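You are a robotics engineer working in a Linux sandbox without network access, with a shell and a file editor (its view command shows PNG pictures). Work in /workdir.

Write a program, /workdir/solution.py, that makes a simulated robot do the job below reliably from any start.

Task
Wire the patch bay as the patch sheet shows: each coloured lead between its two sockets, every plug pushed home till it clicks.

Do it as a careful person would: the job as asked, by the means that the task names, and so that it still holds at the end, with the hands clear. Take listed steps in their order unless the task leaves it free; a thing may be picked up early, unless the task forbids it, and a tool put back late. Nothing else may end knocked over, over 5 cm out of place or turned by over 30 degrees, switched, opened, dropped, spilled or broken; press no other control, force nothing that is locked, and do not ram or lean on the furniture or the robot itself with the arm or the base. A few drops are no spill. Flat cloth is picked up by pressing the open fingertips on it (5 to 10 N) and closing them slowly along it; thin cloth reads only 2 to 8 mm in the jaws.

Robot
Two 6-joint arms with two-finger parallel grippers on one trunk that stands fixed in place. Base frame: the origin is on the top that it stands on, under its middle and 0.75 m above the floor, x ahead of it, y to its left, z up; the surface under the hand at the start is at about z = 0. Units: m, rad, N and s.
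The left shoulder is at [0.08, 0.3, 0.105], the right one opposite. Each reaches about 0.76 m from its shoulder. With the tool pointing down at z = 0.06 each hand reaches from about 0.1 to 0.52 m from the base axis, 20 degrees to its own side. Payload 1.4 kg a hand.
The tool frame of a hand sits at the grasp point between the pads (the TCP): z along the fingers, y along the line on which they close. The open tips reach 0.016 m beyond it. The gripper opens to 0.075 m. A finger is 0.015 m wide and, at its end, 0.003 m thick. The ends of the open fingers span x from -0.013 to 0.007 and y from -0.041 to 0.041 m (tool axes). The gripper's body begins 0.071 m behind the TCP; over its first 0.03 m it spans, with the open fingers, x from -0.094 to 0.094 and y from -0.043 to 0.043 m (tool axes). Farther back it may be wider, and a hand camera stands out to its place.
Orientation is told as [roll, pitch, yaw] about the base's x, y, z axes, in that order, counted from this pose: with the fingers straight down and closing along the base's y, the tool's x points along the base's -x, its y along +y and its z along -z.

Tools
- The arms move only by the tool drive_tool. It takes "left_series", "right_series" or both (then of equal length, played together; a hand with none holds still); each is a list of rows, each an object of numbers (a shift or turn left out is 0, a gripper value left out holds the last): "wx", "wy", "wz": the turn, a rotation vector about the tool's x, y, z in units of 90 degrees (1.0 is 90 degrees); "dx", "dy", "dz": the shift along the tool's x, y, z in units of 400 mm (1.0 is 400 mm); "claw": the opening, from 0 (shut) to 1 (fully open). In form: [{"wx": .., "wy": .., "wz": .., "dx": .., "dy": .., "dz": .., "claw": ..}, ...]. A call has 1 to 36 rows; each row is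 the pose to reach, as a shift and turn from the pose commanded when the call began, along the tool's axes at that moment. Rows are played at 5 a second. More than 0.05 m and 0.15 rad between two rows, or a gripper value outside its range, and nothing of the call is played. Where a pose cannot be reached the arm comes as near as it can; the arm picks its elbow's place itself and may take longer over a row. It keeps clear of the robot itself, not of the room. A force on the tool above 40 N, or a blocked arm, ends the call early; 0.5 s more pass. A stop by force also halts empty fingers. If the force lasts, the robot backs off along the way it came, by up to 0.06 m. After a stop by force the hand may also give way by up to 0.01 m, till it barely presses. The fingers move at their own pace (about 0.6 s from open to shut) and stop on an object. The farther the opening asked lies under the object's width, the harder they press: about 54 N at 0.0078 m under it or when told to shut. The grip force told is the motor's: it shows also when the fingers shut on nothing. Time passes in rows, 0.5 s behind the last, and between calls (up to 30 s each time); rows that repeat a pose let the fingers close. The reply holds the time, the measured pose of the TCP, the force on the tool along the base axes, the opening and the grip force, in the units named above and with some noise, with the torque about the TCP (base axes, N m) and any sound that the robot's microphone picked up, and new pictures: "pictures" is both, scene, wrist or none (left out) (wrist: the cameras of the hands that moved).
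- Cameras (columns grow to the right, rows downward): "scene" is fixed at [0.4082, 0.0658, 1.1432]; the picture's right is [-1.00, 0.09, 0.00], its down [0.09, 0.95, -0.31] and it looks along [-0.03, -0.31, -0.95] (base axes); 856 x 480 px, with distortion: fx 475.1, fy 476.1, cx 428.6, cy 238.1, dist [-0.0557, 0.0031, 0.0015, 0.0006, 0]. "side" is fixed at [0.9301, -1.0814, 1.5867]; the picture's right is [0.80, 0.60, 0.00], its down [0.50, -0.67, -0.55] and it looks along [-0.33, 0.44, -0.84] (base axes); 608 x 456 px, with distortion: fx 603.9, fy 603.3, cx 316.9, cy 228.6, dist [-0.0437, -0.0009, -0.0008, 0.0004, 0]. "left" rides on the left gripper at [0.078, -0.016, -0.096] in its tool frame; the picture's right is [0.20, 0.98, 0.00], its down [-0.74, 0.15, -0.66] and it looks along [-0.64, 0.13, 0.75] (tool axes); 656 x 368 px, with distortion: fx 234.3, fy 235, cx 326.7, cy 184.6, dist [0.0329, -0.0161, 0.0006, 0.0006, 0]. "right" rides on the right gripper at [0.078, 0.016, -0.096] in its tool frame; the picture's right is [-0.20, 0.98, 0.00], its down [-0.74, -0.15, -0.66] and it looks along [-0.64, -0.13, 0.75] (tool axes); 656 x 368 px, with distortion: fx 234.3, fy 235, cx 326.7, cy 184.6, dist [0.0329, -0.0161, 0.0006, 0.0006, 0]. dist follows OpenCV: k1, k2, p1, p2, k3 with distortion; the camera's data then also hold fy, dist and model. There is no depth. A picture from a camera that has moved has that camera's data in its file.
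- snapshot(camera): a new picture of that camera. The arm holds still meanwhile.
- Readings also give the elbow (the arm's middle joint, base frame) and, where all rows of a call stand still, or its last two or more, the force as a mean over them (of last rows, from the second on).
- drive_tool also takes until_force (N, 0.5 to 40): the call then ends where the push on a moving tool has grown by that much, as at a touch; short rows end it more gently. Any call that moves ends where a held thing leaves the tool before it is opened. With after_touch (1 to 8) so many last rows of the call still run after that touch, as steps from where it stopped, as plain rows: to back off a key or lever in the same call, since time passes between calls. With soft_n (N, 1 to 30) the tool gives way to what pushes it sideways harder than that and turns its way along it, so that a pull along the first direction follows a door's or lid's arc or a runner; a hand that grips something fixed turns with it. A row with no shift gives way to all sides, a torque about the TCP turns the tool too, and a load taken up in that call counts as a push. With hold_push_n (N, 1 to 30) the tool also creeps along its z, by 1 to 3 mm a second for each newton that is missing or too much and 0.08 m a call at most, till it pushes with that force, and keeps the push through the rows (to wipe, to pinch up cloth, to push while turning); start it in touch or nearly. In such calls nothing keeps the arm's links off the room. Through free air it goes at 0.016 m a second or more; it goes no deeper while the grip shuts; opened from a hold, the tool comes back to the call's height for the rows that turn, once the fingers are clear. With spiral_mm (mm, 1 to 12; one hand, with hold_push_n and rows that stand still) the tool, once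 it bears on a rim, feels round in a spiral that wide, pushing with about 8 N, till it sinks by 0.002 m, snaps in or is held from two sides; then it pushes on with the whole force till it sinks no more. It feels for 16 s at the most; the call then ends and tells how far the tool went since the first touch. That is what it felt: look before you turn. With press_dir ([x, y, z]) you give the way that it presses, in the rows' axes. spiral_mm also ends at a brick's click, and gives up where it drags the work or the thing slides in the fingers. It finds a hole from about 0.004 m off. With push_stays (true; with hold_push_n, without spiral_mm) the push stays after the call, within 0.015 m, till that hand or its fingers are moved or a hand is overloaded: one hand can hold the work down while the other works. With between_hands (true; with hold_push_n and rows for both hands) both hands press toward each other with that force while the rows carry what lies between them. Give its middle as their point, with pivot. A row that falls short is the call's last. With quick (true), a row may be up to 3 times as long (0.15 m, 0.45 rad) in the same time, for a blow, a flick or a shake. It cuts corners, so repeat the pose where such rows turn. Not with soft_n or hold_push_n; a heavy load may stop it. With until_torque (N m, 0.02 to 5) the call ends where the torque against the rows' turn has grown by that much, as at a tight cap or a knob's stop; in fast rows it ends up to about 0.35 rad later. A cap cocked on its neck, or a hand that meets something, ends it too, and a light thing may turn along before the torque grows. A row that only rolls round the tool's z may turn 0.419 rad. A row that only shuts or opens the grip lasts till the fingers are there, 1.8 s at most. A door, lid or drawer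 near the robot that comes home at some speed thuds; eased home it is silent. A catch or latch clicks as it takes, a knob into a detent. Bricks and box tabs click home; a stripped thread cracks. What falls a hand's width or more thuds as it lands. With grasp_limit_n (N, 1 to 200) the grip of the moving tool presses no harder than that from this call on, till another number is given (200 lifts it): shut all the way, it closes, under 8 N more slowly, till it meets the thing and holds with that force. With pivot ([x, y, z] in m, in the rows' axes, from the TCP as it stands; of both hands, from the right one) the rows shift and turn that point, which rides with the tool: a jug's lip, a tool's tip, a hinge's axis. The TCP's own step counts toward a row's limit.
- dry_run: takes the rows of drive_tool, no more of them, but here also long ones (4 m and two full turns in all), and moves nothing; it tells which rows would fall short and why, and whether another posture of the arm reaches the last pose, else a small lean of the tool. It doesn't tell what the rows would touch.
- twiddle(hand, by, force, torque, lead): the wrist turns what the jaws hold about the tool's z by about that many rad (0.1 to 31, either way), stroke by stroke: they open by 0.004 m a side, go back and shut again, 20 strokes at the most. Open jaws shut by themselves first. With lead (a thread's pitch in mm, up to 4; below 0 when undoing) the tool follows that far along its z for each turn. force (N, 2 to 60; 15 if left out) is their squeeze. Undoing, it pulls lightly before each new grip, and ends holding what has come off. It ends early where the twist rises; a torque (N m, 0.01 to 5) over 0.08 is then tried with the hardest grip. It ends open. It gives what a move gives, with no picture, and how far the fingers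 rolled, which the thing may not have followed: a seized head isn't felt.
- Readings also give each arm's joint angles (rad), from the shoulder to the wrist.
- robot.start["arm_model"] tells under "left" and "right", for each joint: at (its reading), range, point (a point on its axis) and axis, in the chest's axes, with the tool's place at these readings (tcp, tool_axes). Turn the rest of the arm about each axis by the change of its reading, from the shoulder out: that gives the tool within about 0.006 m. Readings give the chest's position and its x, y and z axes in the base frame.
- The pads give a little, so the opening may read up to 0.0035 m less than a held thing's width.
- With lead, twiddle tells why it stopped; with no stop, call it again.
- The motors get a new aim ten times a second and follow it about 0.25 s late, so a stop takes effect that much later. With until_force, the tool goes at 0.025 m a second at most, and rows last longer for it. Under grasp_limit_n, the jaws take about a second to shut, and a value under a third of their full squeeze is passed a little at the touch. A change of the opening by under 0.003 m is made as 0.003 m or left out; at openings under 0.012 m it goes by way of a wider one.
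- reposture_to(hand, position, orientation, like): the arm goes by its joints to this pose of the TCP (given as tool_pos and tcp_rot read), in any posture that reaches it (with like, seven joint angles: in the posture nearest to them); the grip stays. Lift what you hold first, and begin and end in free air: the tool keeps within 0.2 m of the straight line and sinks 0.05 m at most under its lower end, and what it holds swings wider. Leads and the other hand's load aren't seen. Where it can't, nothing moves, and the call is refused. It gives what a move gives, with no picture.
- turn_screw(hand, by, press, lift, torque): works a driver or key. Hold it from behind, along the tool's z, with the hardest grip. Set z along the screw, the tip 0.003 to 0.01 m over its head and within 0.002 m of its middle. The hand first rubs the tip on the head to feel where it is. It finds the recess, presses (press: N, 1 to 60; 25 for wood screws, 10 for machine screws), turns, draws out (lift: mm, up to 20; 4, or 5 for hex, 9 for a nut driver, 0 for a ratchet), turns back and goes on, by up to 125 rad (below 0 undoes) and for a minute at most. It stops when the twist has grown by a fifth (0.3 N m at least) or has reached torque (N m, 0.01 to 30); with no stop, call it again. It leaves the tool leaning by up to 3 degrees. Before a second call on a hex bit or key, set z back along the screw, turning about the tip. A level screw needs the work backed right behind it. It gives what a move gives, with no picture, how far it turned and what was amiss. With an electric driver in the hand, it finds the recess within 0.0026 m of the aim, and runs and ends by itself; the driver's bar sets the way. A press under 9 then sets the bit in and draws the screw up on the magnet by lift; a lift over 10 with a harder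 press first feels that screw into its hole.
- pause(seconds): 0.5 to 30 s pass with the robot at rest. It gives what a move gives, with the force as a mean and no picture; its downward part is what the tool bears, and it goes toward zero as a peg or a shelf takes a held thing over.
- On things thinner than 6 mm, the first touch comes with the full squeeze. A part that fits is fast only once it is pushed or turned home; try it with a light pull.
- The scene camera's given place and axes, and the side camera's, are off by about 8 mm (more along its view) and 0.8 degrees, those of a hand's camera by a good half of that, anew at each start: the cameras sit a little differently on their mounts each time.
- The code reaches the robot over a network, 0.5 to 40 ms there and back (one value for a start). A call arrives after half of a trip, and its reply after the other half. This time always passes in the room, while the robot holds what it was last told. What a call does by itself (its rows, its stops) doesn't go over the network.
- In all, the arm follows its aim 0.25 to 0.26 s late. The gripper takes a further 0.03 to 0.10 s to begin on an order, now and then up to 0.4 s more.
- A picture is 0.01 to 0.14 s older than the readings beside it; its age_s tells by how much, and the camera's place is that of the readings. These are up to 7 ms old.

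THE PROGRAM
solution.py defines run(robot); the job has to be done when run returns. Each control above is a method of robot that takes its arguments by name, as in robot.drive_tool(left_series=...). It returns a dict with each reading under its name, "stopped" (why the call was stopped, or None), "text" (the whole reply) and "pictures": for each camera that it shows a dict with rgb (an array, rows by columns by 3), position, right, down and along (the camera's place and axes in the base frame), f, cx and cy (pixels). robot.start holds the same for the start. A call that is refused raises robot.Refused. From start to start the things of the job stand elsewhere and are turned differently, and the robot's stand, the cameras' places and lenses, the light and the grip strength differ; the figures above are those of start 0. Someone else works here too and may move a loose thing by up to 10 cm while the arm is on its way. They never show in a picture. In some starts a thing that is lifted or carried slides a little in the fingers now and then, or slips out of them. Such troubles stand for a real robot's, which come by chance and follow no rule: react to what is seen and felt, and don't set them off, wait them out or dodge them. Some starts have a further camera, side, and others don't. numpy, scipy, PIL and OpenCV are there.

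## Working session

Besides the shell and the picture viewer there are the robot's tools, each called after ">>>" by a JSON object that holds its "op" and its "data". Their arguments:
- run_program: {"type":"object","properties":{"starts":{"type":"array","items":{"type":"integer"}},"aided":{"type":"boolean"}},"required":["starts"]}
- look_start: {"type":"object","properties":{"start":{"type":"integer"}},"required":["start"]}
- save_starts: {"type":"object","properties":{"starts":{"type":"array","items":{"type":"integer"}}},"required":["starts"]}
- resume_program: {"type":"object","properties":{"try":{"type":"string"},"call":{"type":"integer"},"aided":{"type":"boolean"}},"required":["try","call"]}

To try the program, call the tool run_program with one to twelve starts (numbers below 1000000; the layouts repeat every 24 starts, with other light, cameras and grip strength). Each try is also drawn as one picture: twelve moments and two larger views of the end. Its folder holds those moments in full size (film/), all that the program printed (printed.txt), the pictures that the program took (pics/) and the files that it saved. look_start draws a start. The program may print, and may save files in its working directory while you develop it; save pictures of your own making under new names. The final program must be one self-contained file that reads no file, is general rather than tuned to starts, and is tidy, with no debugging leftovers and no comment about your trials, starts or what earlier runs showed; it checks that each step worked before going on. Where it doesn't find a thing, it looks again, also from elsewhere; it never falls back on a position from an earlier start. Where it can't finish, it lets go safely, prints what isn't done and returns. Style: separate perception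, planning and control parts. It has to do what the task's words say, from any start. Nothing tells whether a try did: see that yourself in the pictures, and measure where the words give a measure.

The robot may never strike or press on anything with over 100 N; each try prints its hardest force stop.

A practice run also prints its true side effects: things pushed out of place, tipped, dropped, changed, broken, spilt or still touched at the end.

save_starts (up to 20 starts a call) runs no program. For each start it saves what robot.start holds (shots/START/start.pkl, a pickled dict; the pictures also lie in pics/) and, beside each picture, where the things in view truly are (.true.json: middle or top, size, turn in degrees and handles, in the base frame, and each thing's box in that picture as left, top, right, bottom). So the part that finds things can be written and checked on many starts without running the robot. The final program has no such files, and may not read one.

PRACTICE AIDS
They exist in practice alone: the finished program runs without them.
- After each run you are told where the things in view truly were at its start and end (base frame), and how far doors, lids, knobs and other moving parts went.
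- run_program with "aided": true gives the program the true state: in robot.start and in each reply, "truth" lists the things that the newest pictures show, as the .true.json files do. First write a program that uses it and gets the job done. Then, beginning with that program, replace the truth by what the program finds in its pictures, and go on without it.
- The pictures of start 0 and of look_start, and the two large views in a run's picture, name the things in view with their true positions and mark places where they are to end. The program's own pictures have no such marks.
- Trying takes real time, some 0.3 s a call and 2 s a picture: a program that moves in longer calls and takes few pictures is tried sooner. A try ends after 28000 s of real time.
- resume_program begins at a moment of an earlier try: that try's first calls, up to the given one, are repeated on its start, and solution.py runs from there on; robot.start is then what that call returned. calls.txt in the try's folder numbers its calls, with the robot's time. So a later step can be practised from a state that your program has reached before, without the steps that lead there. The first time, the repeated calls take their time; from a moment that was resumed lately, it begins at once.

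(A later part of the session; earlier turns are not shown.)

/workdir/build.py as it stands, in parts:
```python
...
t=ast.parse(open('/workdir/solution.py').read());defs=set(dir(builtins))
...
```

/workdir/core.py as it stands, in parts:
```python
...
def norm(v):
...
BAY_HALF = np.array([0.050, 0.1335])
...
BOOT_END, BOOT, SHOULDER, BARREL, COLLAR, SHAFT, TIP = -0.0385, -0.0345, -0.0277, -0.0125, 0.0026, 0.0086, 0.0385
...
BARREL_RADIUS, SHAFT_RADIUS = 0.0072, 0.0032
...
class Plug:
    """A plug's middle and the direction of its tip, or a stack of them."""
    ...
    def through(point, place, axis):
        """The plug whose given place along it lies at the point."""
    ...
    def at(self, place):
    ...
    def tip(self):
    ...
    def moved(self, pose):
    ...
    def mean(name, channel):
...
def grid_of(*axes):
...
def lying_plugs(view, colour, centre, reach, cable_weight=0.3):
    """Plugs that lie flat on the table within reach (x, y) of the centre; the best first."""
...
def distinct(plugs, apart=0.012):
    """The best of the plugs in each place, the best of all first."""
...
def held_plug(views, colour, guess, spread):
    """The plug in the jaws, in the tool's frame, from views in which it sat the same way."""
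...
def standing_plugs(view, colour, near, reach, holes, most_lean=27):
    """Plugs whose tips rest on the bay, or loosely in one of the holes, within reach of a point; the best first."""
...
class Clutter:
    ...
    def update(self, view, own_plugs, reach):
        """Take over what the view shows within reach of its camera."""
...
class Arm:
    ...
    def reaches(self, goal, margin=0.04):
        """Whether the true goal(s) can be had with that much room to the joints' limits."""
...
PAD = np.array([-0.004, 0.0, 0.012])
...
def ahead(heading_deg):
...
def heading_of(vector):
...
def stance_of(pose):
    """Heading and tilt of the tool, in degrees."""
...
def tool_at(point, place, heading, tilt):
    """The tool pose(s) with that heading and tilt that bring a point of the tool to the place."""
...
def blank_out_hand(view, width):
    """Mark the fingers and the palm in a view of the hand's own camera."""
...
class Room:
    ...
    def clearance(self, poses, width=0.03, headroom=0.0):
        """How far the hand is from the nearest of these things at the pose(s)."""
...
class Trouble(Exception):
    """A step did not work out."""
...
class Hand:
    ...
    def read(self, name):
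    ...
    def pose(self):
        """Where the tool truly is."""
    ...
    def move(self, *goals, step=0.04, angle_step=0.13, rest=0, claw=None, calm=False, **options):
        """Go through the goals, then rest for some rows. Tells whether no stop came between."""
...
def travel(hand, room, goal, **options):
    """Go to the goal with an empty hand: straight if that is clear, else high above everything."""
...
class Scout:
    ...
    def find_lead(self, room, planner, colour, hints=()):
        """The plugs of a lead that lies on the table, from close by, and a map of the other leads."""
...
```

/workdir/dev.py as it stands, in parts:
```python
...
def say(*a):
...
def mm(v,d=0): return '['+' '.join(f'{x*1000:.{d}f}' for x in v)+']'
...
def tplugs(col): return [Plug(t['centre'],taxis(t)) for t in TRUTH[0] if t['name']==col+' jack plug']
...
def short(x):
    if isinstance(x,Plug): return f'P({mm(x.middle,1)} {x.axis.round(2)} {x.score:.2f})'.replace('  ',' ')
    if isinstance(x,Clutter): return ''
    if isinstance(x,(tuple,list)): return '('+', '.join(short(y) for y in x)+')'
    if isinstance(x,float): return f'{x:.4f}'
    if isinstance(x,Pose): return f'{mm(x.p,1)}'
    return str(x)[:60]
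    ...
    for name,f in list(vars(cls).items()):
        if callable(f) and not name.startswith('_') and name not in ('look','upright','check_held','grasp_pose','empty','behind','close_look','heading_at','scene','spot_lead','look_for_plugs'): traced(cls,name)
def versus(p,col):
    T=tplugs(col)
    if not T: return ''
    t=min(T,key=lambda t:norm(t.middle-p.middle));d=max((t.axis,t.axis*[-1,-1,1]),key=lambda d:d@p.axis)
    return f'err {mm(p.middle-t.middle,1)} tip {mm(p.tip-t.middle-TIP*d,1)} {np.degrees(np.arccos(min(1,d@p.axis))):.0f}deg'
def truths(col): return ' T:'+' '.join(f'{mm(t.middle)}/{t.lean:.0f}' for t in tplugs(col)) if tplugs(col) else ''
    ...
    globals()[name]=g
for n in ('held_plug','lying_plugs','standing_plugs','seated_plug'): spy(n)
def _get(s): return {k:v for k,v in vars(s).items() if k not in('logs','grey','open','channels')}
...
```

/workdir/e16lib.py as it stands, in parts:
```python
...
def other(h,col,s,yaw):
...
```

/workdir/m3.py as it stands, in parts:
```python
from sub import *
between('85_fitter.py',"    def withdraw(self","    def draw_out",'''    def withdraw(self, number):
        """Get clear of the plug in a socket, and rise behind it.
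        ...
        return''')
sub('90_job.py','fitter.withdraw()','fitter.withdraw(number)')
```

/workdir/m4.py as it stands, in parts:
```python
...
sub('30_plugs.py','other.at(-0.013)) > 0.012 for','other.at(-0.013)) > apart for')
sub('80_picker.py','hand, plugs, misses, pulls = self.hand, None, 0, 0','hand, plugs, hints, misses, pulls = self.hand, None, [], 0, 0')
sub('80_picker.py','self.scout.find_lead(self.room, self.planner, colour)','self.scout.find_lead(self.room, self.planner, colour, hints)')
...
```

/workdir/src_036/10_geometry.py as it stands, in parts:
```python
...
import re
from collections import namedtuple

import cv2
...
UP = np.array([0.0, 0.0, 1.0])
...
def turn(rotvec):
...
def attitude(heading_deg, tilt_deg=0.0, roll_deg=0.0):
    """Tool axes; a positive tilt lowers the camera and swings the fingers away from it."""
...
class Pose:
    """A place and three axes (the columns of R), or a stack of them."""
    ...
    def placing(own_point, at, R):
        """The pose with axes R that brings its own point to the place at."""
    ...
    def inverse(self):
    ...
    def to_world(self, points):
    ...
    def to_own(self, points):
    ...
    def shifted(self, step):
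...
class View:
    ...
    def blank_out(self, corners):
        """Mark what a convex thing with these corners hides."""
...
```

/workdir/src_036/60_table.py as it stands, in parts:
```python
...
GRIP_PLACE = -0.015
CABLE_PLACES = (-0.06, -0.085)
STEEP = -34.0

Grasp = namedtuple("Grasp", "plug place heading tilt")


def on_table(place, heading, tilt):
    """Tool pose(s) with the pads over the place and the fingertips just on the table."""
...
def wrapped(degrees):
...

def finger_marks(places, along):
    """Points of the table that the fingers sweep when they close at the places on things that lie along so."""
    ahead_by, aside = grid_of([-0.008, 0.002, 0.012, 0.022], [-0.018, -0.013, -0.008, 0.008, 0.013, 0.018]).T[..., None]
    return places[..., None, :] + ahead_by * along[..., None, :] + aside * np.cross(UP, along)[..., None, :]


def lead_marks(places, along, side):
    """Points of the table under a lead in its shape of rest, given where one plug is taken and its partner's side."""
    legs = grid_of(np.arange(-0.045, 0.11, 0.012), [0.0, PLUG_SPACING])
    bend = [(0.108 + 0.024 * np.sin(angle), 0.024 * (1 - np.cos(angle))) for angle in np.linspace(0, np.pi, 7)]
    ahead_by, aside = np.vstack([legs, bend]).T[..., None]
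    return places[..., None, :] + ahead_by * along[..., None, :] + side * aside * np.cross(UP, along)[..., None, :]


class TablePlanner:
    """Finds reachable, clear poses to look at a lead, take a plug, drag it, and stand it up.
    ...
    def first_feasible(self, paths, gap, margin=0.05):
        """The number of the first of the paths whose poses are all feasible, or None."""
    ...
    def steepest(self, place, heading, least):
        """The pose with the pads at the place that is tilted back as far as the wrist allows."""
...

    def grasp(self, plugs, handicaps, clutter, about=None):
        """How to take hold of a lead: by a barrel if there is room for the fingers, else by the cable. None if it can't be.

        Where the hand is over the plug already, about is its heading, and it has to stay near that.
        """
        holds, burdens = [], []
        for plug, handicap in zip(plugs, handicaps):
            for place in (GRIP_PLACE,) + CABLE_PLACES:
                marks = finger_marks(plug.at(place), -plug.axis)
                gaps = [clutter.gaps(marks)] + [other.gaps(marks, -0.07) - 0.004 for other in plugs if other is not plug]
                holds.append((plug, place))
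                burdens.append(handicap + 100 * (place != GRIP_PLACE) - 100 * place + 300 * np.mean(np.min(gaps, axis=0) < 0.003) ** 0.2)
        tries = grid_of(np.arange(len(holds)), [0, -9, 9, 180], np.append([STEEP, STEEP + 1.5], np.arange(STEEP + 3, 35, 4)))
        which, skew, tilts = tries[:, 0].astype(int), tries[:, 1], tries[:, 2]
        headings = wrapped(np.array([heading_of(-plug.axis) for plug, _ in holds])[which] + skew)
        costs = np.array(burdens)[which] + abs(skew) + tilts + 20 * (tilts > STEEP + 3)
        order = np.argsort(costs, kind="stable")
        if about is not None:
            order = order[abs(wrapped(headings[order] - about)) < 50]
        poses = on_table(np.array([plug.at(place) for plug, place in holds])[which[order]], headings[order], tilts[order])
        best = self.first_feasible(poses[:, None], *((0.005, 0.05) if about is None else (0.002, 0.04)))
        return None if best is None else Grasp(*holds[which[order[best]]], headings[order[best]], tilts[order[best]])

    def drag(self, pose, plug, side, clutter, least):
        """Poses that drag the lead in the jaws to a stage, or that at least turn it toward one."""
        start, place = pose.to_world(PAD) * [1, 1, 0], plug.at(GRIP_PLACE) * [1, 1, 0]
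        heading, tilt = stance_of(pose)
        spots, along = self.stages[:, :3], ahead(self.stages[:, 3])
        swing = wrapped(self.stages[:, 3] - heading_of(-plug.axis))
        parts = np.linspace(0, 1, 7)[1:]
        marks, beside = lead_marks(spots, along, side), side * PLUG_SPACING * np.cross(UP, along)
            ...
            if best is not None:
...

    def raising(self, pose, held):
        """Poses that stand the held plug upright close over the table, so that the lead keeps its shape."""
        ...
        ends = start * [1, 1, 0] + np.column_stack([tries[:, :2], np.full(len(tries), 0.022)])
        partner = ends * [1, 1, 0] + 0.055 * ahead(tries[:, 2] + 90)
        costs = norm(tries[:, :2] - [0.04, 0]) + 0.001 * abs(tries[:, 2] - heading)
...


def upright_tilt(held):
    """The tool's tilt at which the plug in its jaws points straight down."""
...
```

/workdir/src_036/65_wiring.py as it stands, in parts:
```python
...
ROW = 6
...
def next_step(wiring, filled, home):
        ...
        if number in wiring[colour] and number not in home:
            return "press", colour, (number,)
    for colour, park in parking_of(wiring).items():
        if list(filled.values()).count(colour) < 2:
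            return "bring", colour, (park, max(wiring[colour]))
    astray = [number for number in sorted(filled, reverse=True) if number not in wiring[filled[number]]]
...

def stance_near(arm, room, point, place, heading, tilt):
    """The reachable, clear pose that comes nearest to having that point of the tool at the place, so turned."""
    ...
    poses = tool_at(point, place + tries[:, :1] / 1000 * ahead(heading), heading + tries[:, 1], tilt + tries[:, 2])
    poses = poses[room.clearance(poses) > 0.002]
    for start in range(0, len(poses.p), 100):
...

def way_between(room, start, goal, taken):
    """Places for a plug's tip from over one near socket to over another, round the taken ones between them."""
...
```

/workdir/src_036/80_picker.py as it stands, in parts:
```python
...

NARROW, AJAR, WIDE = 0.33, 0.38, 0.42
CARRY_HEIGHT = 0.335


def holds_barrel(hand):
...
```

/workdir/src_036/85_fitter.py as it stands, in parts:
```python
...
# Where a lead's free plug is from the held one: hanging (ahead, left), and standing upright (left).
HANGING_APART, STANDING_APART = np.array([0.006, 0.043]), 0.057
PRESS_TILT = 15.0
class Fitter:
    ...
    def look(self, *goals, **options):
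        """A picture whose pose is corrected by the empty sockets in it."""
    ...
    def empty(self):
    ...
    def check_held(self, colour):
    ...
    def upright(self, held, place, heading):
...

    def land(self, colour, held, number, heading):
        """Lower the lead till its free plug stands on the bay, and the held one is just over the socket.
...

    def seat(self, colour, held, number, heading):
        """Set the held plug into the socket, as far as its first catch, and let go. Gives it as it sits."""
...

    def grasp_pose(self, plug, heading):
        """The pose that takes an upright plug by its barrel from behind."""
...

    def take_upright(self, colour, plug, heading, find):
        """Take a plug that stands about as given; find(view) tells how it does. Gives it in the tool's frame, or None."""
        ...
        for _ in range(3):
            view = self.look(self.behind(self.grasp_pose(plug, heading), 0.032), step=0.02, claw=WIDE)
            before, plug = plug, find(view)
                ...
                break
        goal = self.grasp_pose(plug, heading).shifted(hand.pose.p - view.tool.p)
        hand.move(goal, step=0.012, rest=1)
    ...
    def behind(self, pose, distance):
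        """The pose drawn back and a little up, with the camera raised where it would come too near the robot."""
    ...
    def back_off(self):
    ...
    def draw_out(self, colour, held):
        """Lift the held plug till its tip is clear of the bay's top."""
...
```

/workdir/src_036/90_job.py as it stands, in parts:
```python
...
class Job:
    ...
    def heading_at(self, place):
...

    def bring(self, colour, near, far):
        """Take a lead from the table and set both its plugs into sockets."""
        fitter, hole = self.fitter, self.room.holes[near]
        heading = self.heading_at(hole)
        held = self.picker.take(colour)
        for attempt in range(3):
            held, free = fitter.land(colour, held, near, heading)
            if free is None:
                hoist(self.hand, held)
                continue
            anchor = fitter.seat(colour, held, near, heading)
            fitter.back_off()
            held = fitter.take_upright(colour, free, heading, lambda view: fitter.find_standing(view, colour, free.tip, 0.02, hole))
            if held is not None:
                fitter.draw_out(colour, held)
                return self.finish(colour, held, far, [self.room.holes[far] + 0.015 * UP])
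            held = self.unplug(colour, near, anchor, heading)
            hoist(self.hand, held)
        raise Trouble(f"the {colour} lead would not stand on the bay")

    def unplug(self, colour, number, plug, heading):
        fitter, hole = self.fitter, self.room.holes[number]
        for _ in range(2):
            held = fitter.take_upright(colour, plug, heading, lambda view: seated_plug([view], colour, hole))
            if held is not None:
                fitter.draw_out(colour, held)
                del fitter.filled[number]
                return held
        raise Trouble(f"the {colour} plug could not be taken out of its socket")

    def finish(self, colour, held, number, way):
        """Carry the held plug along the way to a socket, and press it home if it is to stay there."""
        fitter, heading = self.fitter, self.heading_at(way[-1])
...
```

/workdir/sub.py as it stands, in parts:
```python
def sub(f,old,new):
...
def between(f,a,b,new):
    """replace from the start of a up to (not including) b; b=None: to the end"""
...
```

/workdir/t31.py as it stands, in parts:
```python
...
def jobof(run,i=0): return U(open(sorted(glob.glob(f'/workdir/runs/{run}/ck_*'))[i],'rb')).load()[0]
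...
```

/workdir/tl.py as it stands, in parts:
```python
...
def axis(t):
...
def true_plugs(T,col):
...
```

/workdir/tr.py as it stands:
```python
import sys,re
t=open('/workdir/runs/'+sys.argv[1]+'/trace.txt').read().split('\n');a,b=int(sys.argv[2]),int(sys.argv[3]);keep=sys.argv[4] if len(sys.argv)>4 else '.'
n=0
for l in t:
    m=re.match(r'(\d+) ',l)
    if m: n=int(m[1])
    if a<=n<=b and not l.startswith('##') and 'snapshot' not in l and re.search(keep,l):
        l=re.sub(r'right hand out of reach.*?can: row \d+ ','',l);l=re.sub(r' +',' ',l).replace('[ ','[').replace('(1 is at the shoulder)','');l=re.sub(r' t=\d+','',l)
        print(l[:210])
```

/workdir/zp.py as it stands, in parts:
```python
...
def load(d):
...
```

```bash
cd /workdir; for s in 12 20; do python3 tr.py 036_start$s 0 400 'bring.land|take.lift' | awk '{printf "%s %s %s %s %s; ",$1,$3,$4,$5,$6; if(NR%5==0) print ""}'; done
```

```text
31 p=[260 47 84] -20/55/-0; 32 p=[269 47 382] -29/66/33; 33 p=[279 -385 387] -44/56/-0; 34 p=[279 -385 134] -44/56/-0; 35 p=[273 -399 111] -44/57/-0; 
89 p=[227 -573 82] -50/55/1; 90 p=[227 -572 385] -51/57/0; 91 p=[281 -345 386] -44/60/6; 92 p=[277 -342 135] -43/56/-0; 93 p=[272 -356 113] -44/57/-0; 
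143 p=[238 100 86] -10/55/1; 144 p=[243 98 382] -21/68/31; 145 p=[286 -304 385] -46/62/15; 146 p=[276 -297 136] -44/57/0; 147 p=[271 -312 113] -44/57/-0; 
199 p=[186 -104 83] 21/56/-1; 200 p=[190 -100 385] 19/61/8; 201 p=[294 -261 381] -46/61/21; 202 p=[279 -255 136] -44/57/-1; 203 p=[273 -270 112] -44/57/-0; 
204 p=[290 -250 189] -44/56/-0; 205 p=[289 -248 136] -44/56/0; 206 p=[273 -269 112] -44/56/0; 252 p=[312 -640 83] 20/56/-0; 253 p=[315 -639 378] 28/67/-27; 
254 p=[296 -217 380] -47/61/28; 255 p=[277 -211 136] -43/56/-0; 256 p=[271 -226 112] -44/56/0; 19 p=[284 25 85] -20/56/0; 20 p=[291 25 379] -27/65/28; 21 p=[276 -385 387] -44/56/0; 22 p=[277 -385 134] -44/55/-0; 23 p=[271 -399 111] -44/55/-0; 
73 p=[326 -564 85] 30/56/0; 74 p=[333 -564 385] 37/65/-28; 75 p=[281 -345 389] -45/60/8; 76 p=[276 -340 138] -43/55/-1; 77 p=[271 -355 115] -44/56/-0; 
128 p=[162 136 84] -0/55/0; 129 p=[164 153 391] -35/59/56; 130 p=[286 -307 386] -46/62/14; 131 p=[276 -300 139] -44/56/-0; 132 p=[272 -315 116] -44/57/0; 
179 p=[163 -116 84] 20/56/0; 180 p=[172 -112 384] 18/61/14; 181 p=[292 -263 384] -46/62/20; 182 p=[278 -256 137] -44/57/0; 183 p=[274 -271 113] -44/57/0; 
236 p=[283 -661 84] 10/55/-0; 237 p=[286 -659 384] 18/67/-23; 238 p=[294 -219 382] -47/62/27; 239 p=[276 -214 136] -44/57/-0; 240 p=[271 -227 114] -44/56/0; 
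```

```bash
cd /workdir; cat > t38.py <<'EOF'
from t31 import *
import re
rows=[]
for run in sys.argv[1:]:
  for run in sorted(glob.glob(f'runs/{run}')):
    run=run[5:];L=load(run);job=jobof(run);room=job.room;arm=job.hand.arm;n=0;prev=None
    for l in open(f'runs/{run}/trace.txt'):
        m=re.match(r'(\d+) ',l)
        if m: n=int(m[1])
        m=re.match(r'\s+standing_plugs (\w+)',l)
        if not m: continue
        col=m[1];r=L[n];T=[Plug(*t) for t in true_plugs(r['truth'],col)]
        if len(T)<2: continue
        if r['tag'].endswith('land'):
            A=np.array(r['right_tool_pos']);T.sort(key=lambda t:-norm(t.middle-A));B=T[0];hole=room.holes[norm((room.holes-T[1].middle)[:,:2]).argmin()];first=prev is None
            side=1 if (B.middle-hole)@ahead(46)>0 else -1
            E=np.array([ahead(-44),side*ahead(46)]);cur=[*(E@(B.tip-hole)*1e3),*np.degrees(np.arcsin(-E@B.axis))];prev=(run,col,cur,first)
        elif prev:
            B=max(T,key=lambda t:norm((t.middle-hole)[:2]));rows.append([*prev[2],*(E@(B.tip-hole)*1e3),*np.degrees(np.arcsin(-E@B.axis)),B.tip[0]*1e3,B.tip[2]*1e3,side])
            if B.lean>14 or B.tip[0]>0.33: print(run,col,n,np.round(rows[-1]))
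            prev=None
a=np.array(rows);print(len(a),'land: tip ahead,left, boot lean ahead,left | after seat | tipx z');print(np.percentile(a,[5,25,50,75,95],axis=0).round())
EOF
python3 t38.py '03[146]_*'
```

```text
031_start1 yellow 88 [ -7.  59.  11.  -0.  -4.  53.  14.  13. 302.  46.   1.]
031_start2 yellow 81 [ -1.  55.  14.  -2.  -1.  55.  15.  -2. 308.  45.   1.]
031_start2 white 194 [ -2.  64.   7.   0. -47.  71.  46. -10. 286.  46.   1.]
031_start2 white 220 [  4.  58.  14.  -2.  -0.  62.  18.  -4. 314.  45.   1.]
036_start12 white 216 [ -8.  56.  11.  -0. -11.  58.  15.  -0. 304.  45.   1.]
036_start15 white 216 [  5.  66.   4.  -0.  -2.  61.  15.  -2. 312.  46.   1.]
036_start16 yellow 93 [ 11.  59.  10.   3.  10.  60.  30.  -4. 319.  46.   1.]
036_start18 white 197 [  5.  34.   9.  -1.  -2.  41.  18.  -2. 299.  45.   1.]
036_start22 blue 42 [ -4.  26.  13.  -1. -11.  32.  22.  -1. 284.  45.   1.]
036_start22 white 210 [  4.  65.  11.  -3.   7.  57.  17.   6. 314.  45.   1.]
036_start23 white 224 [  8.  64.  12.  -2.  11.  57.  12.  12. 318.  45.   1.]
036_start23 purple 346 [  3.  49.  -5. -27.   4.  73.  -4. -50. 323.  46.   1.]
84 land: tip ahead,left, boot lean ahead,left | after seat | tipx z
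[[-11.  54.   2.  -2.  -9.  52.  -1.  -3. 300.  36.   1.]
 [ -5.  59.   2.  -1.  -4.  57.   0.   0. 309.  36.   1.]
 [ -3.  60.   5.  -0.  -2.  58.   1.   1. 309.  45.   1.]
 [  2.  64.   8.   0.   2.  61.   7.   3. 314.  45.   1.]
 [ 11.  66.  13.   2.  11.  63.  17.   9. 320.  46.   1.]]
```

```bash
cd /workdir; cat > m7.py <<'EOF'
from sub import *
# ---- table planner
sub('60_table.py','Grasp = namedtuple("Grasp", "plug place heading tilt")','''

class Grasp(namedtuple("Grasp", "plug place aside heading tilt")):
    """How to take a lying lead: at which place along the plug's axis, how far to its left, and with which stance."""

    @property
    def spot(self):
        return self.plug.at(self.place) + self.aside * np.cross(self.plug.axis, UP)''')
sub('60_table.py','STEEP = -34.0\n\n\n\n','STEEP = -34.0\n\n\n')
between('60_table.py','def finger_marks(','def lead_marks(','''def sides_of(plugs):
    """For each plug of a lead, the side to which its cable bends, seen from its tip: 1 left, -1 right."""
    if len(plugs) < 2:
        return [1]
    apart = (plugs[1].at(-0.09) - plugs[0].at(-0.09)) @ np.cross(plugs[0].axis, UP)
    return [1, -1] if apart > 0 else [-1, 1]


def finger_marks(places, along, aside=0.0, steep=True):
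    """Points of the table that the fingers sweep when they close, that far left of the places, on things that lie along so."""
    lengthwise = [-0.008, 0.002, 0.012, 0.022] if steep else [-0.008, -0.002, 0.004, 0.01]
    ahead_by, left_by = grid_of(lengthwise, np.append(np.linspace(-0.008, aside - 0.016, 3), np.linspace(0.008, aside + 0.016, 3))).T[..., None]
    return places[..., None, :] + ahead_by * along[..., None, :] + left_by * np.cross(UP, along)[..., None, :]


''')
between('60_table.py','    def grasp(self','    def drag(self','''    def grasp(self, holds, plugs, clutter, about=None):
        """The best way to take one of the holds (plug, place, handicap), with room for the fingers. None if there is none.

        Where the hand is over the plug already, about is its heading, and it has to stay near that.
        """
        grasps, costs = [], []
        for (plug, place, handicap), aside, steep in product(holds, (0.0, -0.0035, 0.0035, -0.007, 0.007), (True, False)):
            marks = finger_marks(plug.at(place), -plug.axis, aside, steep)
            gaps = np.min([clutter.gaps(marks)] + [other.gaps(marks, -0.07) - 0.005 for other in plugs if other is not plug], axis=0)
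            burden = handicap + 2000 * abs(aside) + 300 * np.mean(gaps < 0.0005) ** 0.3 + 25 * np.mean(gaps < 0.005) ** 0.3
            for skew, tilt in product((0, -9, 9, 180), (STEEP, STEEP + 1.5, STEEP + 3, -22) if steep else (-10, 0, 15, 30)):
                heading = wrapped(heading_of(-plug.axis) + skew)
                if about is None or abs(wrapped(heading - about)) < 50:
                    grasps.append(Grasp(plug, place, aside, heading, tilt))
                    costs.append(burden + abs(skew) + 0.4 * (tilt - STEEP) + 15 * (tilt > STEEP + 3))
        if not grasps:
            return None
        grasps = [grasps[index] for index in np.argsort(costs, kind="stable")]
        poses = on_table(*map(np.array, zip(*[(grasp.spot, grasp.heading, grasp.tilt) for grasp in grasps])))
        best = self.first_feasible(poses[:, None], *((0.005, 0.05) if about is None else (0.002, 0.04)))
        return None if best is None else grasps[best]

''')
sub('60_table.py','def raising(self, pose, held):','def raising(self, pose, held, side):')
sub('60_table.py','0.055 * ahead(tries[:, 2] + 90)','0.055 * ahead(tries[:, 2] + 90 * side)')
sub('60_table.py','''def upright_tilt(held):''','''def carry_pose(arm, room, point, place, heading, tilt):
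    """The reachable pose that comes nearest to having that point of the tool at the place, so turned, with no roll."""
    tries = grid_of(np.arange(0.0, 0.13, 0.015), np.arange(-100.0, 101.0, 5.0), [0.0, 5.0, 10.0])
    tries = tries[np.argsort(abs(tries) @ [1000.0, 0.4, 2.0], kind="stable")]
    poses = tool_at(point, place + tries[:, :1] * ahead(heading_of(place - room.shoulder)), heading + tries[:, 1], tilt + tries[:, 2])
    return first_reachable(arm, poses[room.clearance(poses) > 0.005]) or poses[0]


def first_reachable(arm, poses):
    for start in range(0, len(poses.p), 100):
        good = arm.reaches(poses[start:start + 100], 0.03)
        if good.any():
            return poses[start + int(good.argmax())]
    return None


def upright_tilt(held):''')
sub('10_geometry.py','from collections import namedtuple\n','from collections import Counter, namedtuple\nfrom itertools import product\n')
between('65_wiring.py','    poses = poses[room.clearance(poses) > 0.002]','def way_between(','''    return first_reachable(arm, poses[room.clearance(poses) > 0.002]) or tool_at(point, place, heading, tilt)


''')
sub('65_wiring.py','''            return "press", colour, (number,)
''','''            return "press", colour, (number,)
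        if number >= ROW and number not in wiring[colour]:
            return "shift", colour, (number, max(wiring[colour]))
''')
# ---- picker
between('80_picker.py','NARROW, AJAR',None,'''SLACK, NARROW, AJAR, WIDE = 0.24, 0.33, 0.38, 0.42
CARRY_HEIGHT = 0.335


def holds_barrel(hand):
    return 0.011 < hand.width < 0.0148


def hoisting(hand, room, held):
    """Poses that lift the held plug till its partner hangs clear above the other leads."""
    poses = [hand.aim]
    for height in (0.14, 0.24, CARRY_HEIGHT):
        place = poses[-1].to_world(held.tip) * [1, 1, 0] + height * UP
        poses.append(carry_pose(hand.arm, room, held.tip, place, stance_of(poses[-1])[0], upright_tilt(held)))
    return poses[1:]


class Picker:
    """Takes one plug of a lead and lifts it upright, with the other one hanging beside it."""

    def __init__(self, hand, room, scout):
        self.hand, self.room, self.scout = hand, room, scout
        self.planner = TablePlanner(hand.arm, room)
        self.way_up = []

    def take(self, colour, tried):
        """Lift a lead by a plug. Gives that plug in the tool's frame, and the side on which its partner hangs.

        tried counts the holds, by the partner's side and the place, that have led nowhere so far.
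        """
        hand, hints = self.hand, []
        for _ in range(9):
            plugs, clutter = self.scout.find_lead(self.room, self.planner, colour, hints)
            sides = sides_of(plugs)
            holds = [(plug, place, 30 * (side != LIKED) + 120 * (place != GRIP_PLACE) - 100 * place + 100 * tried[side, place])
                     for plug, side in zip(plugs, sides) for place in (GRIP_PLACE,) + CABLE_PLACES]
            grasp = self.planner.grasp(holds, plugs, clutter)
            if grasp is None:
                raise Trouble(f"the {colour} lead lies out of reach")
            side = sides[plugs.index(grasp.plug)]
            tried[side, grasp.place] += 1
            held = self.pinch(colour, grasp, clutter)
            if held is not None and (grasp.place != GRIP_PLACE or held.axis[0] < 0):
                self.drag(held, side, clutter, 0.08)
            elif held is not None and (held := self.stand_up(colour, held, side, clutter)):
                way = hoisting(hand, self.room, held)
                self.way_up += way
                view = hand.look(*way, step=0.035, calm=True)
                if holds_barrel(hand):
                    return held, hanging_side(view, colour, held) or side
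            hints = [hand.pose.to_world(PAD) * [1, 1, 0]]
            self.let_go()
        raise Trouble(f"the {colour} lead could not be picked up")

    def pinch(self, colour, grasp, clutter):
        """Close the fingers on a lying lead, after a close look. Gives its plug in the tool's frame, or None."""
        hand, planner = self.hand, self.planner
        for _ in range(3):
            before = grasp
            if norm(hand.aim.to_world(PAD) - grasp.spot) > 0.05:
                travel(hand, self.room, planner.steepest(grasp.spot + 0.06 * UP, grasp.heading, grasp.tilt), claw=AJAR)
            view = hand.look(planner.steepest(grasp.spot + 0.022 * UP, grasp.heading, grasp.tilt), step=0.02, claw=AJAR)
            plugs = self.close_look(view, colour, grasp.plug, clutter)
            grasp = plugs and planner.grasp([(plugs[0], grasp.place, 0)], plugs, clutter, grasp.heading)
            if not grasp:
                return None
            if norm(grasp.spot - before.spot) < 0.015 and abs(wrapped(grasp.heading - before.heading)) < 15:
                break
        self.settle(on_table(grasp.spot, grasp.heading, grasp.tilt), 0.012)
        hand.move(claw=0, rest=2)
        caught = holds_barrel(hand) if grasp.place == GRIP_PLACE else 0.002 < hand.width < 0.0075
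        return self.in_jaws(grasp.plug) if caught else None

    def settle(self, goal, height):
        """Bring the fingertips down on the table at the goal, from that height."""
        hand = self.hand
        aim = goal.shifted(np.clip(hand.aim.p - hand.pose.p, -0.003, 0.003) * [1, 1, 0])
        hand.move(aim.shifted(height * UP), aim.shifted(-0.002 * UP), step=0.008, rest=1)
        error = np.clip(goal.to_world(PAD) - hand.pose.to_world(PAD), -0.012, 0.012) * [1, 1, 0]
        if norm(error) > 0.005:
            hand.move(hand.aim.shifted(error + 0.006 * UP), hand.aim.shifted(error), rest=1)

    def in_jaws(self, plug):
        """A lying plug in the tool's frame, as it sits once the jaws have shut on it."""
        held = plug.moved(on_table(self.hand.pose.to_world(PAD), *stance_of(self.hand.pose)).inverse())
        return Plug(held.middle * [1, 0, 1], held.axis * [1, 0, 1])

    def close_look(self, view, colour, expected, clutter):
        """The plug that lies about as expected, then its partner if that shows close by."""
        place = expected.at(GRIP_PLACE)
        plugs = [plug for plug in lying_plugs(view, colour, place[:2], (0.03, 0.03), 0.0) if plug.score > 0.6]
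        plugs.sort(key=lambda plug: 25 * norm(plug.at(GRIP_PLACE) - place) + norm(plug.axis - expected.axis) - plug.score)
        if not plugs or norm(plugs[0].at(GRIP_PLACE) - place) > 0.035 or plugs[0].axis @ expected.axis < 0.6:
            return []
        plugs = plugs[:1] + [plug for plug in plugs[1:2] if plug.score > 0.7]
        self.room.blank_out(view)
        blank_out_hand(view, self.hand.width)
        clutter.update(view, plugs, 0.25)
        return plugs

    def stand_up(self, colour, held, side, clutter):
        """Drag the plug in the jaws to where it is clear and can be held steeply, and stand it up. Gives it as it sits, or None."""
        hand = self.hand
        for attempt in range(4):
            plug = held.moved(hand.pose)
            crossed = attempt < 2 and clutter.gaps(lead_marks(plug.at(GRIP_PLACE), -plug.axis, side))[6:].min() < 0.002
            raising = 48 < upright_tilt(held) < 60.5 and not crossed and self.planner.raising(hand.pose, held, side)
            if raising:
                self.way_up = [hand.pose.shifted(0.002 * UP), hand.pose.shifted(0.008 * UP), *raising]
                view = hand.look(*self.way_up[1:], step=0.02, angle_step=0.1)
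                if not holds_barrel(hand):
                    return None
                held = held_plug([view], colour, held, 0.004)
                if abs((PAD - held.middle) @ held.axis - GRIP_PLACE) < 0.012 and 42 < upright_tilt(held) < 62:
                    return held
                hand.move(*self.way_up[::-1], step=0.02, angle_step=0.1)
            elif not self.drag(held, side, clutter, 0.08 if crossed else 0.02):
                return None
            if not (held := self.swivel(colour, held, clutter)):
                return None
        return None

    def drag(self, held, side, clutter, least):
        """Drag the held lead toward a stage. Tells whether it came along."""
        hand = self.hand
        path = self.planner.drag(hand.pose, held.moved(hand.pose), side, clutter, least)
        if path:
            hand.move(*(pose.shifted(0.009 * UP) for pose in [hand.pose] + path), path[-1].shifted(0.002 * UP),
                      step=0.015, angle_step=0.08)
        return bool(path) and hand.width > 0.002

    def swivel(self, colour, held, clutter):
        """Slacken the grip on the lying plug, tilt the hand back round it, and grip again. Gives the plug as it sits, or None."""
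        hand, (heading, _) = self.hand, stance_of(self.hand.pose)
        plug = held.moved(hand.pose)
        plug = Plug.through(plug.at(GRIP_PLACE) * [1, 1, 0] + BARREL_RADIUS * UP, GRIP_PLACE, plug.axis * [1, 1, 0])
        _, tilt = stance_of(self.planner.steepest(plug.at(GRIP_PLACE), heading, STEEP))
        hand.move(claw=SLACK, rest=1)
        view = hand.look(on_table(plug.at(GRIP_PLACE), heading, tilt).shifted(0.003 * UP), step=0.015, angle_step=0.12)
        for seen in self.close_look(view, colour, plug, clutter):
            if abs(view.tool.to_own(seen.at(GRIP_PLACE))[1]) < 0.006:
                plug = seen
        self.settle(on_table(plug.at(GRIP_PLACE), heading, tilt), 0.002)
        hand.move(claw=0, rest=2)
        return self.in_jaws(plug) if holds_barrel(hand) else None

    def let_go(self):
        """Open the fingers, and rise from the table."""
        hand = self.hand
        hand.move(claw=AJAR, rest=1)
        heading, tilt = stance_of(hand.aim)
        place = hand.aim.to_world(PAD)
        if place[2] < 0.05:
            hand.move(*(self.planner.steepest(place * [1, 1, 0] + height * UP, heading, tilt) for height in (0.03, 0.07)), step=0.025)

    def lay_down(self):
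        """Put the hanging lead back where it was lifted from."""
        self.hand.move(*self.way_up[:-4:-1], step=0.03, calm=True)
        self.hand.move(*self.way_up[-4::-1], step=0.02, angle_step=0.1)
        self.let_go()


''')
sub('80_picker.py','CARRY_HEIGHT = 0.335\n','CARRY_HEIGHT = 0.335\nLIKED = 1\n')
# ---- fitter
between('85_fitter.py','    def land(self','    def seat(self','''    def land(self, colour, held, number, heading, side, tries):
        """Lower the lead till its free plug rests on the bay to that side, and the held one is just over the socket.

        Where the free plug leans, it is set down anew. Gives the held plug as it sits now, and the free plug or None.
        """
        hand, bay, hole = self.hand, self.room.bay, self.room.holes[number]
        axes = ahead(heading + np.array([0, 90 * side]))
        spot = hole + STANDING_APART * axes[1]
        aim, hanging = spot, held.tip + HANGING_APART @ axes @ attitude(heading, upright_tilt(held))
        way = [carry_pose(hand.arm, self.room, hanging, spot * [1, 1, 0] + height * UP, heading, upright_tilt(held))
               for height in (CARRY_HEIGHT, 0.24, 0.16)]
        hand.move(way.pop(0), step=0.03, calm=True)
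        for attempt in range(tries):
            self.check_held(colour)
            hand.move(*way, self.upright(held, aim - HANGING_APART @ axes + 0.035 * UP, heading), step=0.02, angle_step=0.08, calm=True)
            view = self.look(self.upright(held, hole + 0.02 * UP, heading), self.upright(held, hole + 0.012 * UP, heading), step=0.012)
            self.check_held(colour)
            held, free = held_plug([view], colour, held, 0.004), self.find_standing(view, colour, spot, 0.035, hole)
            if free is None or free.lean < 14 + 4 * attempt or attempt == tries - 1:
                return held, free if free and can_be_taken(free, hole, heading) else None
            shift = 0.7 * (free.at(BOOT_END) - free.tip) * [1, 1, 0]
            tip = bay.to_own(free.tip + shift)[:2]
            aim = aim + shift - bay.R @ np.append(tip - np.clip(tip, 0.014 - BAY_HALF, BAY_HALF - 0.014), 0)
            way = []
            hand.move(self.upright(held, aim - HANGING_APART @ axes + 0.1 * UP, heading), step=0.02, calm=True)

    def find_standing(self, view, colour, spot, reach, shun):
        """The plug that rests on the bay or in a socket round the spot, other than that over shun."""
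        plugs = []
        for reach, most_lean, enough in ((reach, 27, 1.0), (0.06, 65, 0.8)):
            plugs += [plug for plug in standing_plugs(view, colour, spot, reach, self.room.holes[self.empty()], most_lean)
                      if norm((plug.middle - shun)[:2]) > 0.018]
            if plugs and distinct(plugs)[0].score > enough:
                return distinct(plugs)[0]
        return None

''')
sub('85_fitter.py','np.array([0.006, 0.043])','np.array([0.004, 0.043])')
between('85_fitter.py','    def grasp_pose(self','    def take_upright(','')
sub('85_fitter.py','self.behind(self.grasp_pose(plug, heading), 0.032)','self.behind(grasp_pose(plug, heading), 0.032)')
sub('85_fitter.py','goal = self.grasp_pose(plug, heading)','goal = grasp_pose(plug, heading)')
sub('65_wiring.py','def stance_near(','''def leans_of(plug, heading):
    """By how many degrees a standing plug's boot leans ahead, and to the right."""
    return np.degrees([np.arctan2(-plug.axis @ ahead(heading), -plug.axis[2]), np.arcsin(plug.axis @ ahead(heading + 90))])


def can_be_taken(plug, beside, heading):
    """Whether the fingers get at a plug that stands on the bay from behind, with another one in the socket beside it."""
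    forward, sideways = leans_of(plug, heading)
    return -25 < forward < 70 and abs(sideways) < 25 + 0.2 * forward and norm((plug.at(GRIP_PLACE) - beside)[:2]) > 0.03


def grasp_pose(plug, heading):
    """The pose that takes a standing plug by its barrel from behind, with the hand as far from its cable as may be."""
    forward, sideways = leans_of(plug, heading)
    tilt = np.clip(52 - forward, min(38, 59 - forward), 56)
    R = attitude(heading, tilt)
    R = turn(np.radians(np.clip(sideways, -22, 22)) * (R @ [-np.cos(np.radians(tilt + forward)), 0, np.sin(np.radians(tilt + forward))])) @ R
    return Pose.placing(PAD - [0, 0, 0.005], plug.at(GRIP_PLACE), R)


def stance_near(''')
# ---- job
between('90_job.py','    def bring(self','    def unplug(self','''    def bring(self, colour, near, far):
        """Take a lead from the table and set both its plugs into sockets."""
        tried = Counter()
        for _ in range(3):
            held, side = self.picker.take(colour, tried)
            if self.set_in(colour, held, side, near, far):
                return
            self.picker.lay_down()
        raise Trouble(f"the {colour} lead would not stand on the bay")

    def set_in(self, colour, held, side, near, far):
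        """Seat the held plug, with its partner standing by; then take and seat that. After a failure the lead hangs again."""
        hand, fitter = self.hand, self.fitter
        anchor, beside = (near, near + ROW + 1)[::side]
        hole = self.room.holes[anchor]
        heading = self.heading_at(hole)
        for tries in (3, 1):
            held, free = fitter.land(colour, held, anchor, heading, side, tries)
            if free is not None:
                plug = fitter.seat(colour, held, anchor, heading)
                fitter.back_off()
                held = fitter.take_upright(colour, free, heading, lambda view: fitter.find_standing(view, colour, free.tip, 0.02, hole))
                if held is not None:
                    fitter.draw_out(colour, held)
                    goal = far if side == 1 and upright_tilt(held) < 56 else beside
                    self.finish(colour, held, goal, [self.room.holes[goal] + 0.015 * UP])
                    return True
                held = self.unplug(colour, anchor, plug, heading)
            hand.move(*hoisting(hand, self.room, held), step=0.035, calm=True)
        return False

''')
EOF
python3 m7.py; python3 - <<'EOF'
import re
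s=open('/workdir/dev.py').read()
s=s.replace("'grasp_pose','empty'","'in_jaws','settle','empty'")
s=s.replace("for n in ('held_plug',","""_hs=hanging_side
def hanging_side(v,col,held):
    r=_hs(v,col,held);T=sorted(tplugs(col),key=lambda t:t.middle[2]);say('     hanging',r,truths(col),mm(v.tool.to_own(T[0].middle)) if T else '');return r
for n in ('held_plug',""")
s=s.replace("    if isinstance(x,Clutter): return ''","    if isinstance(x,Clutter): return ''\n    if isinstance(x,Grasp): return f'G({mm(x.spot)} {x.place} {x.aside} {x.heading:.0f}/{x.tilt:.0f})'")
s=s.replace("def versus(","_g=TablePlanner.grasp\ndef _grasp(*a,**k):\n    r=_g(*a,**k);say('    grasp',short(r));return r\nTablePlanner.grasp=_grasp\ndef versus(")
open('/workdir/dev.py','w').write(s)
EOF
python3 build.py dev.py e24.py; sed -n 1,25p src/60_table.py
```

```text
undefined: []
# =============================================================================
# Planning: moves over the table
# =============================================================================

GRIP_PLACE = -0.015
CABLE_PLACES = (-0.06, -0.085)
STEEP = -34.0


class Grasp(namedtuple("Grasp", "plug place aside heading tilt")):
    """How to take a lying lead: at which place along the plug's axis, how far to its left, and with which stance."""

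    @property
    def spot(self):
        return self.plug.at(self.place) + self.aside * np.cross(self.plug.axis, UP)


def on_table(place, heading, tilt):
    """Tool pose(s) with the pads over the place and the fingertips just on the table."""
    pose = tool_at(PAD, place, heading, tilt)
    lowest = pose.to_world([[-0.011, 0, 0.016], [0.005, 0, 0.016]])[..., 2].min(axis=-1)
    return pose.shifted(-lowest[..., None] * UP)


def wrapped(degrees):
```

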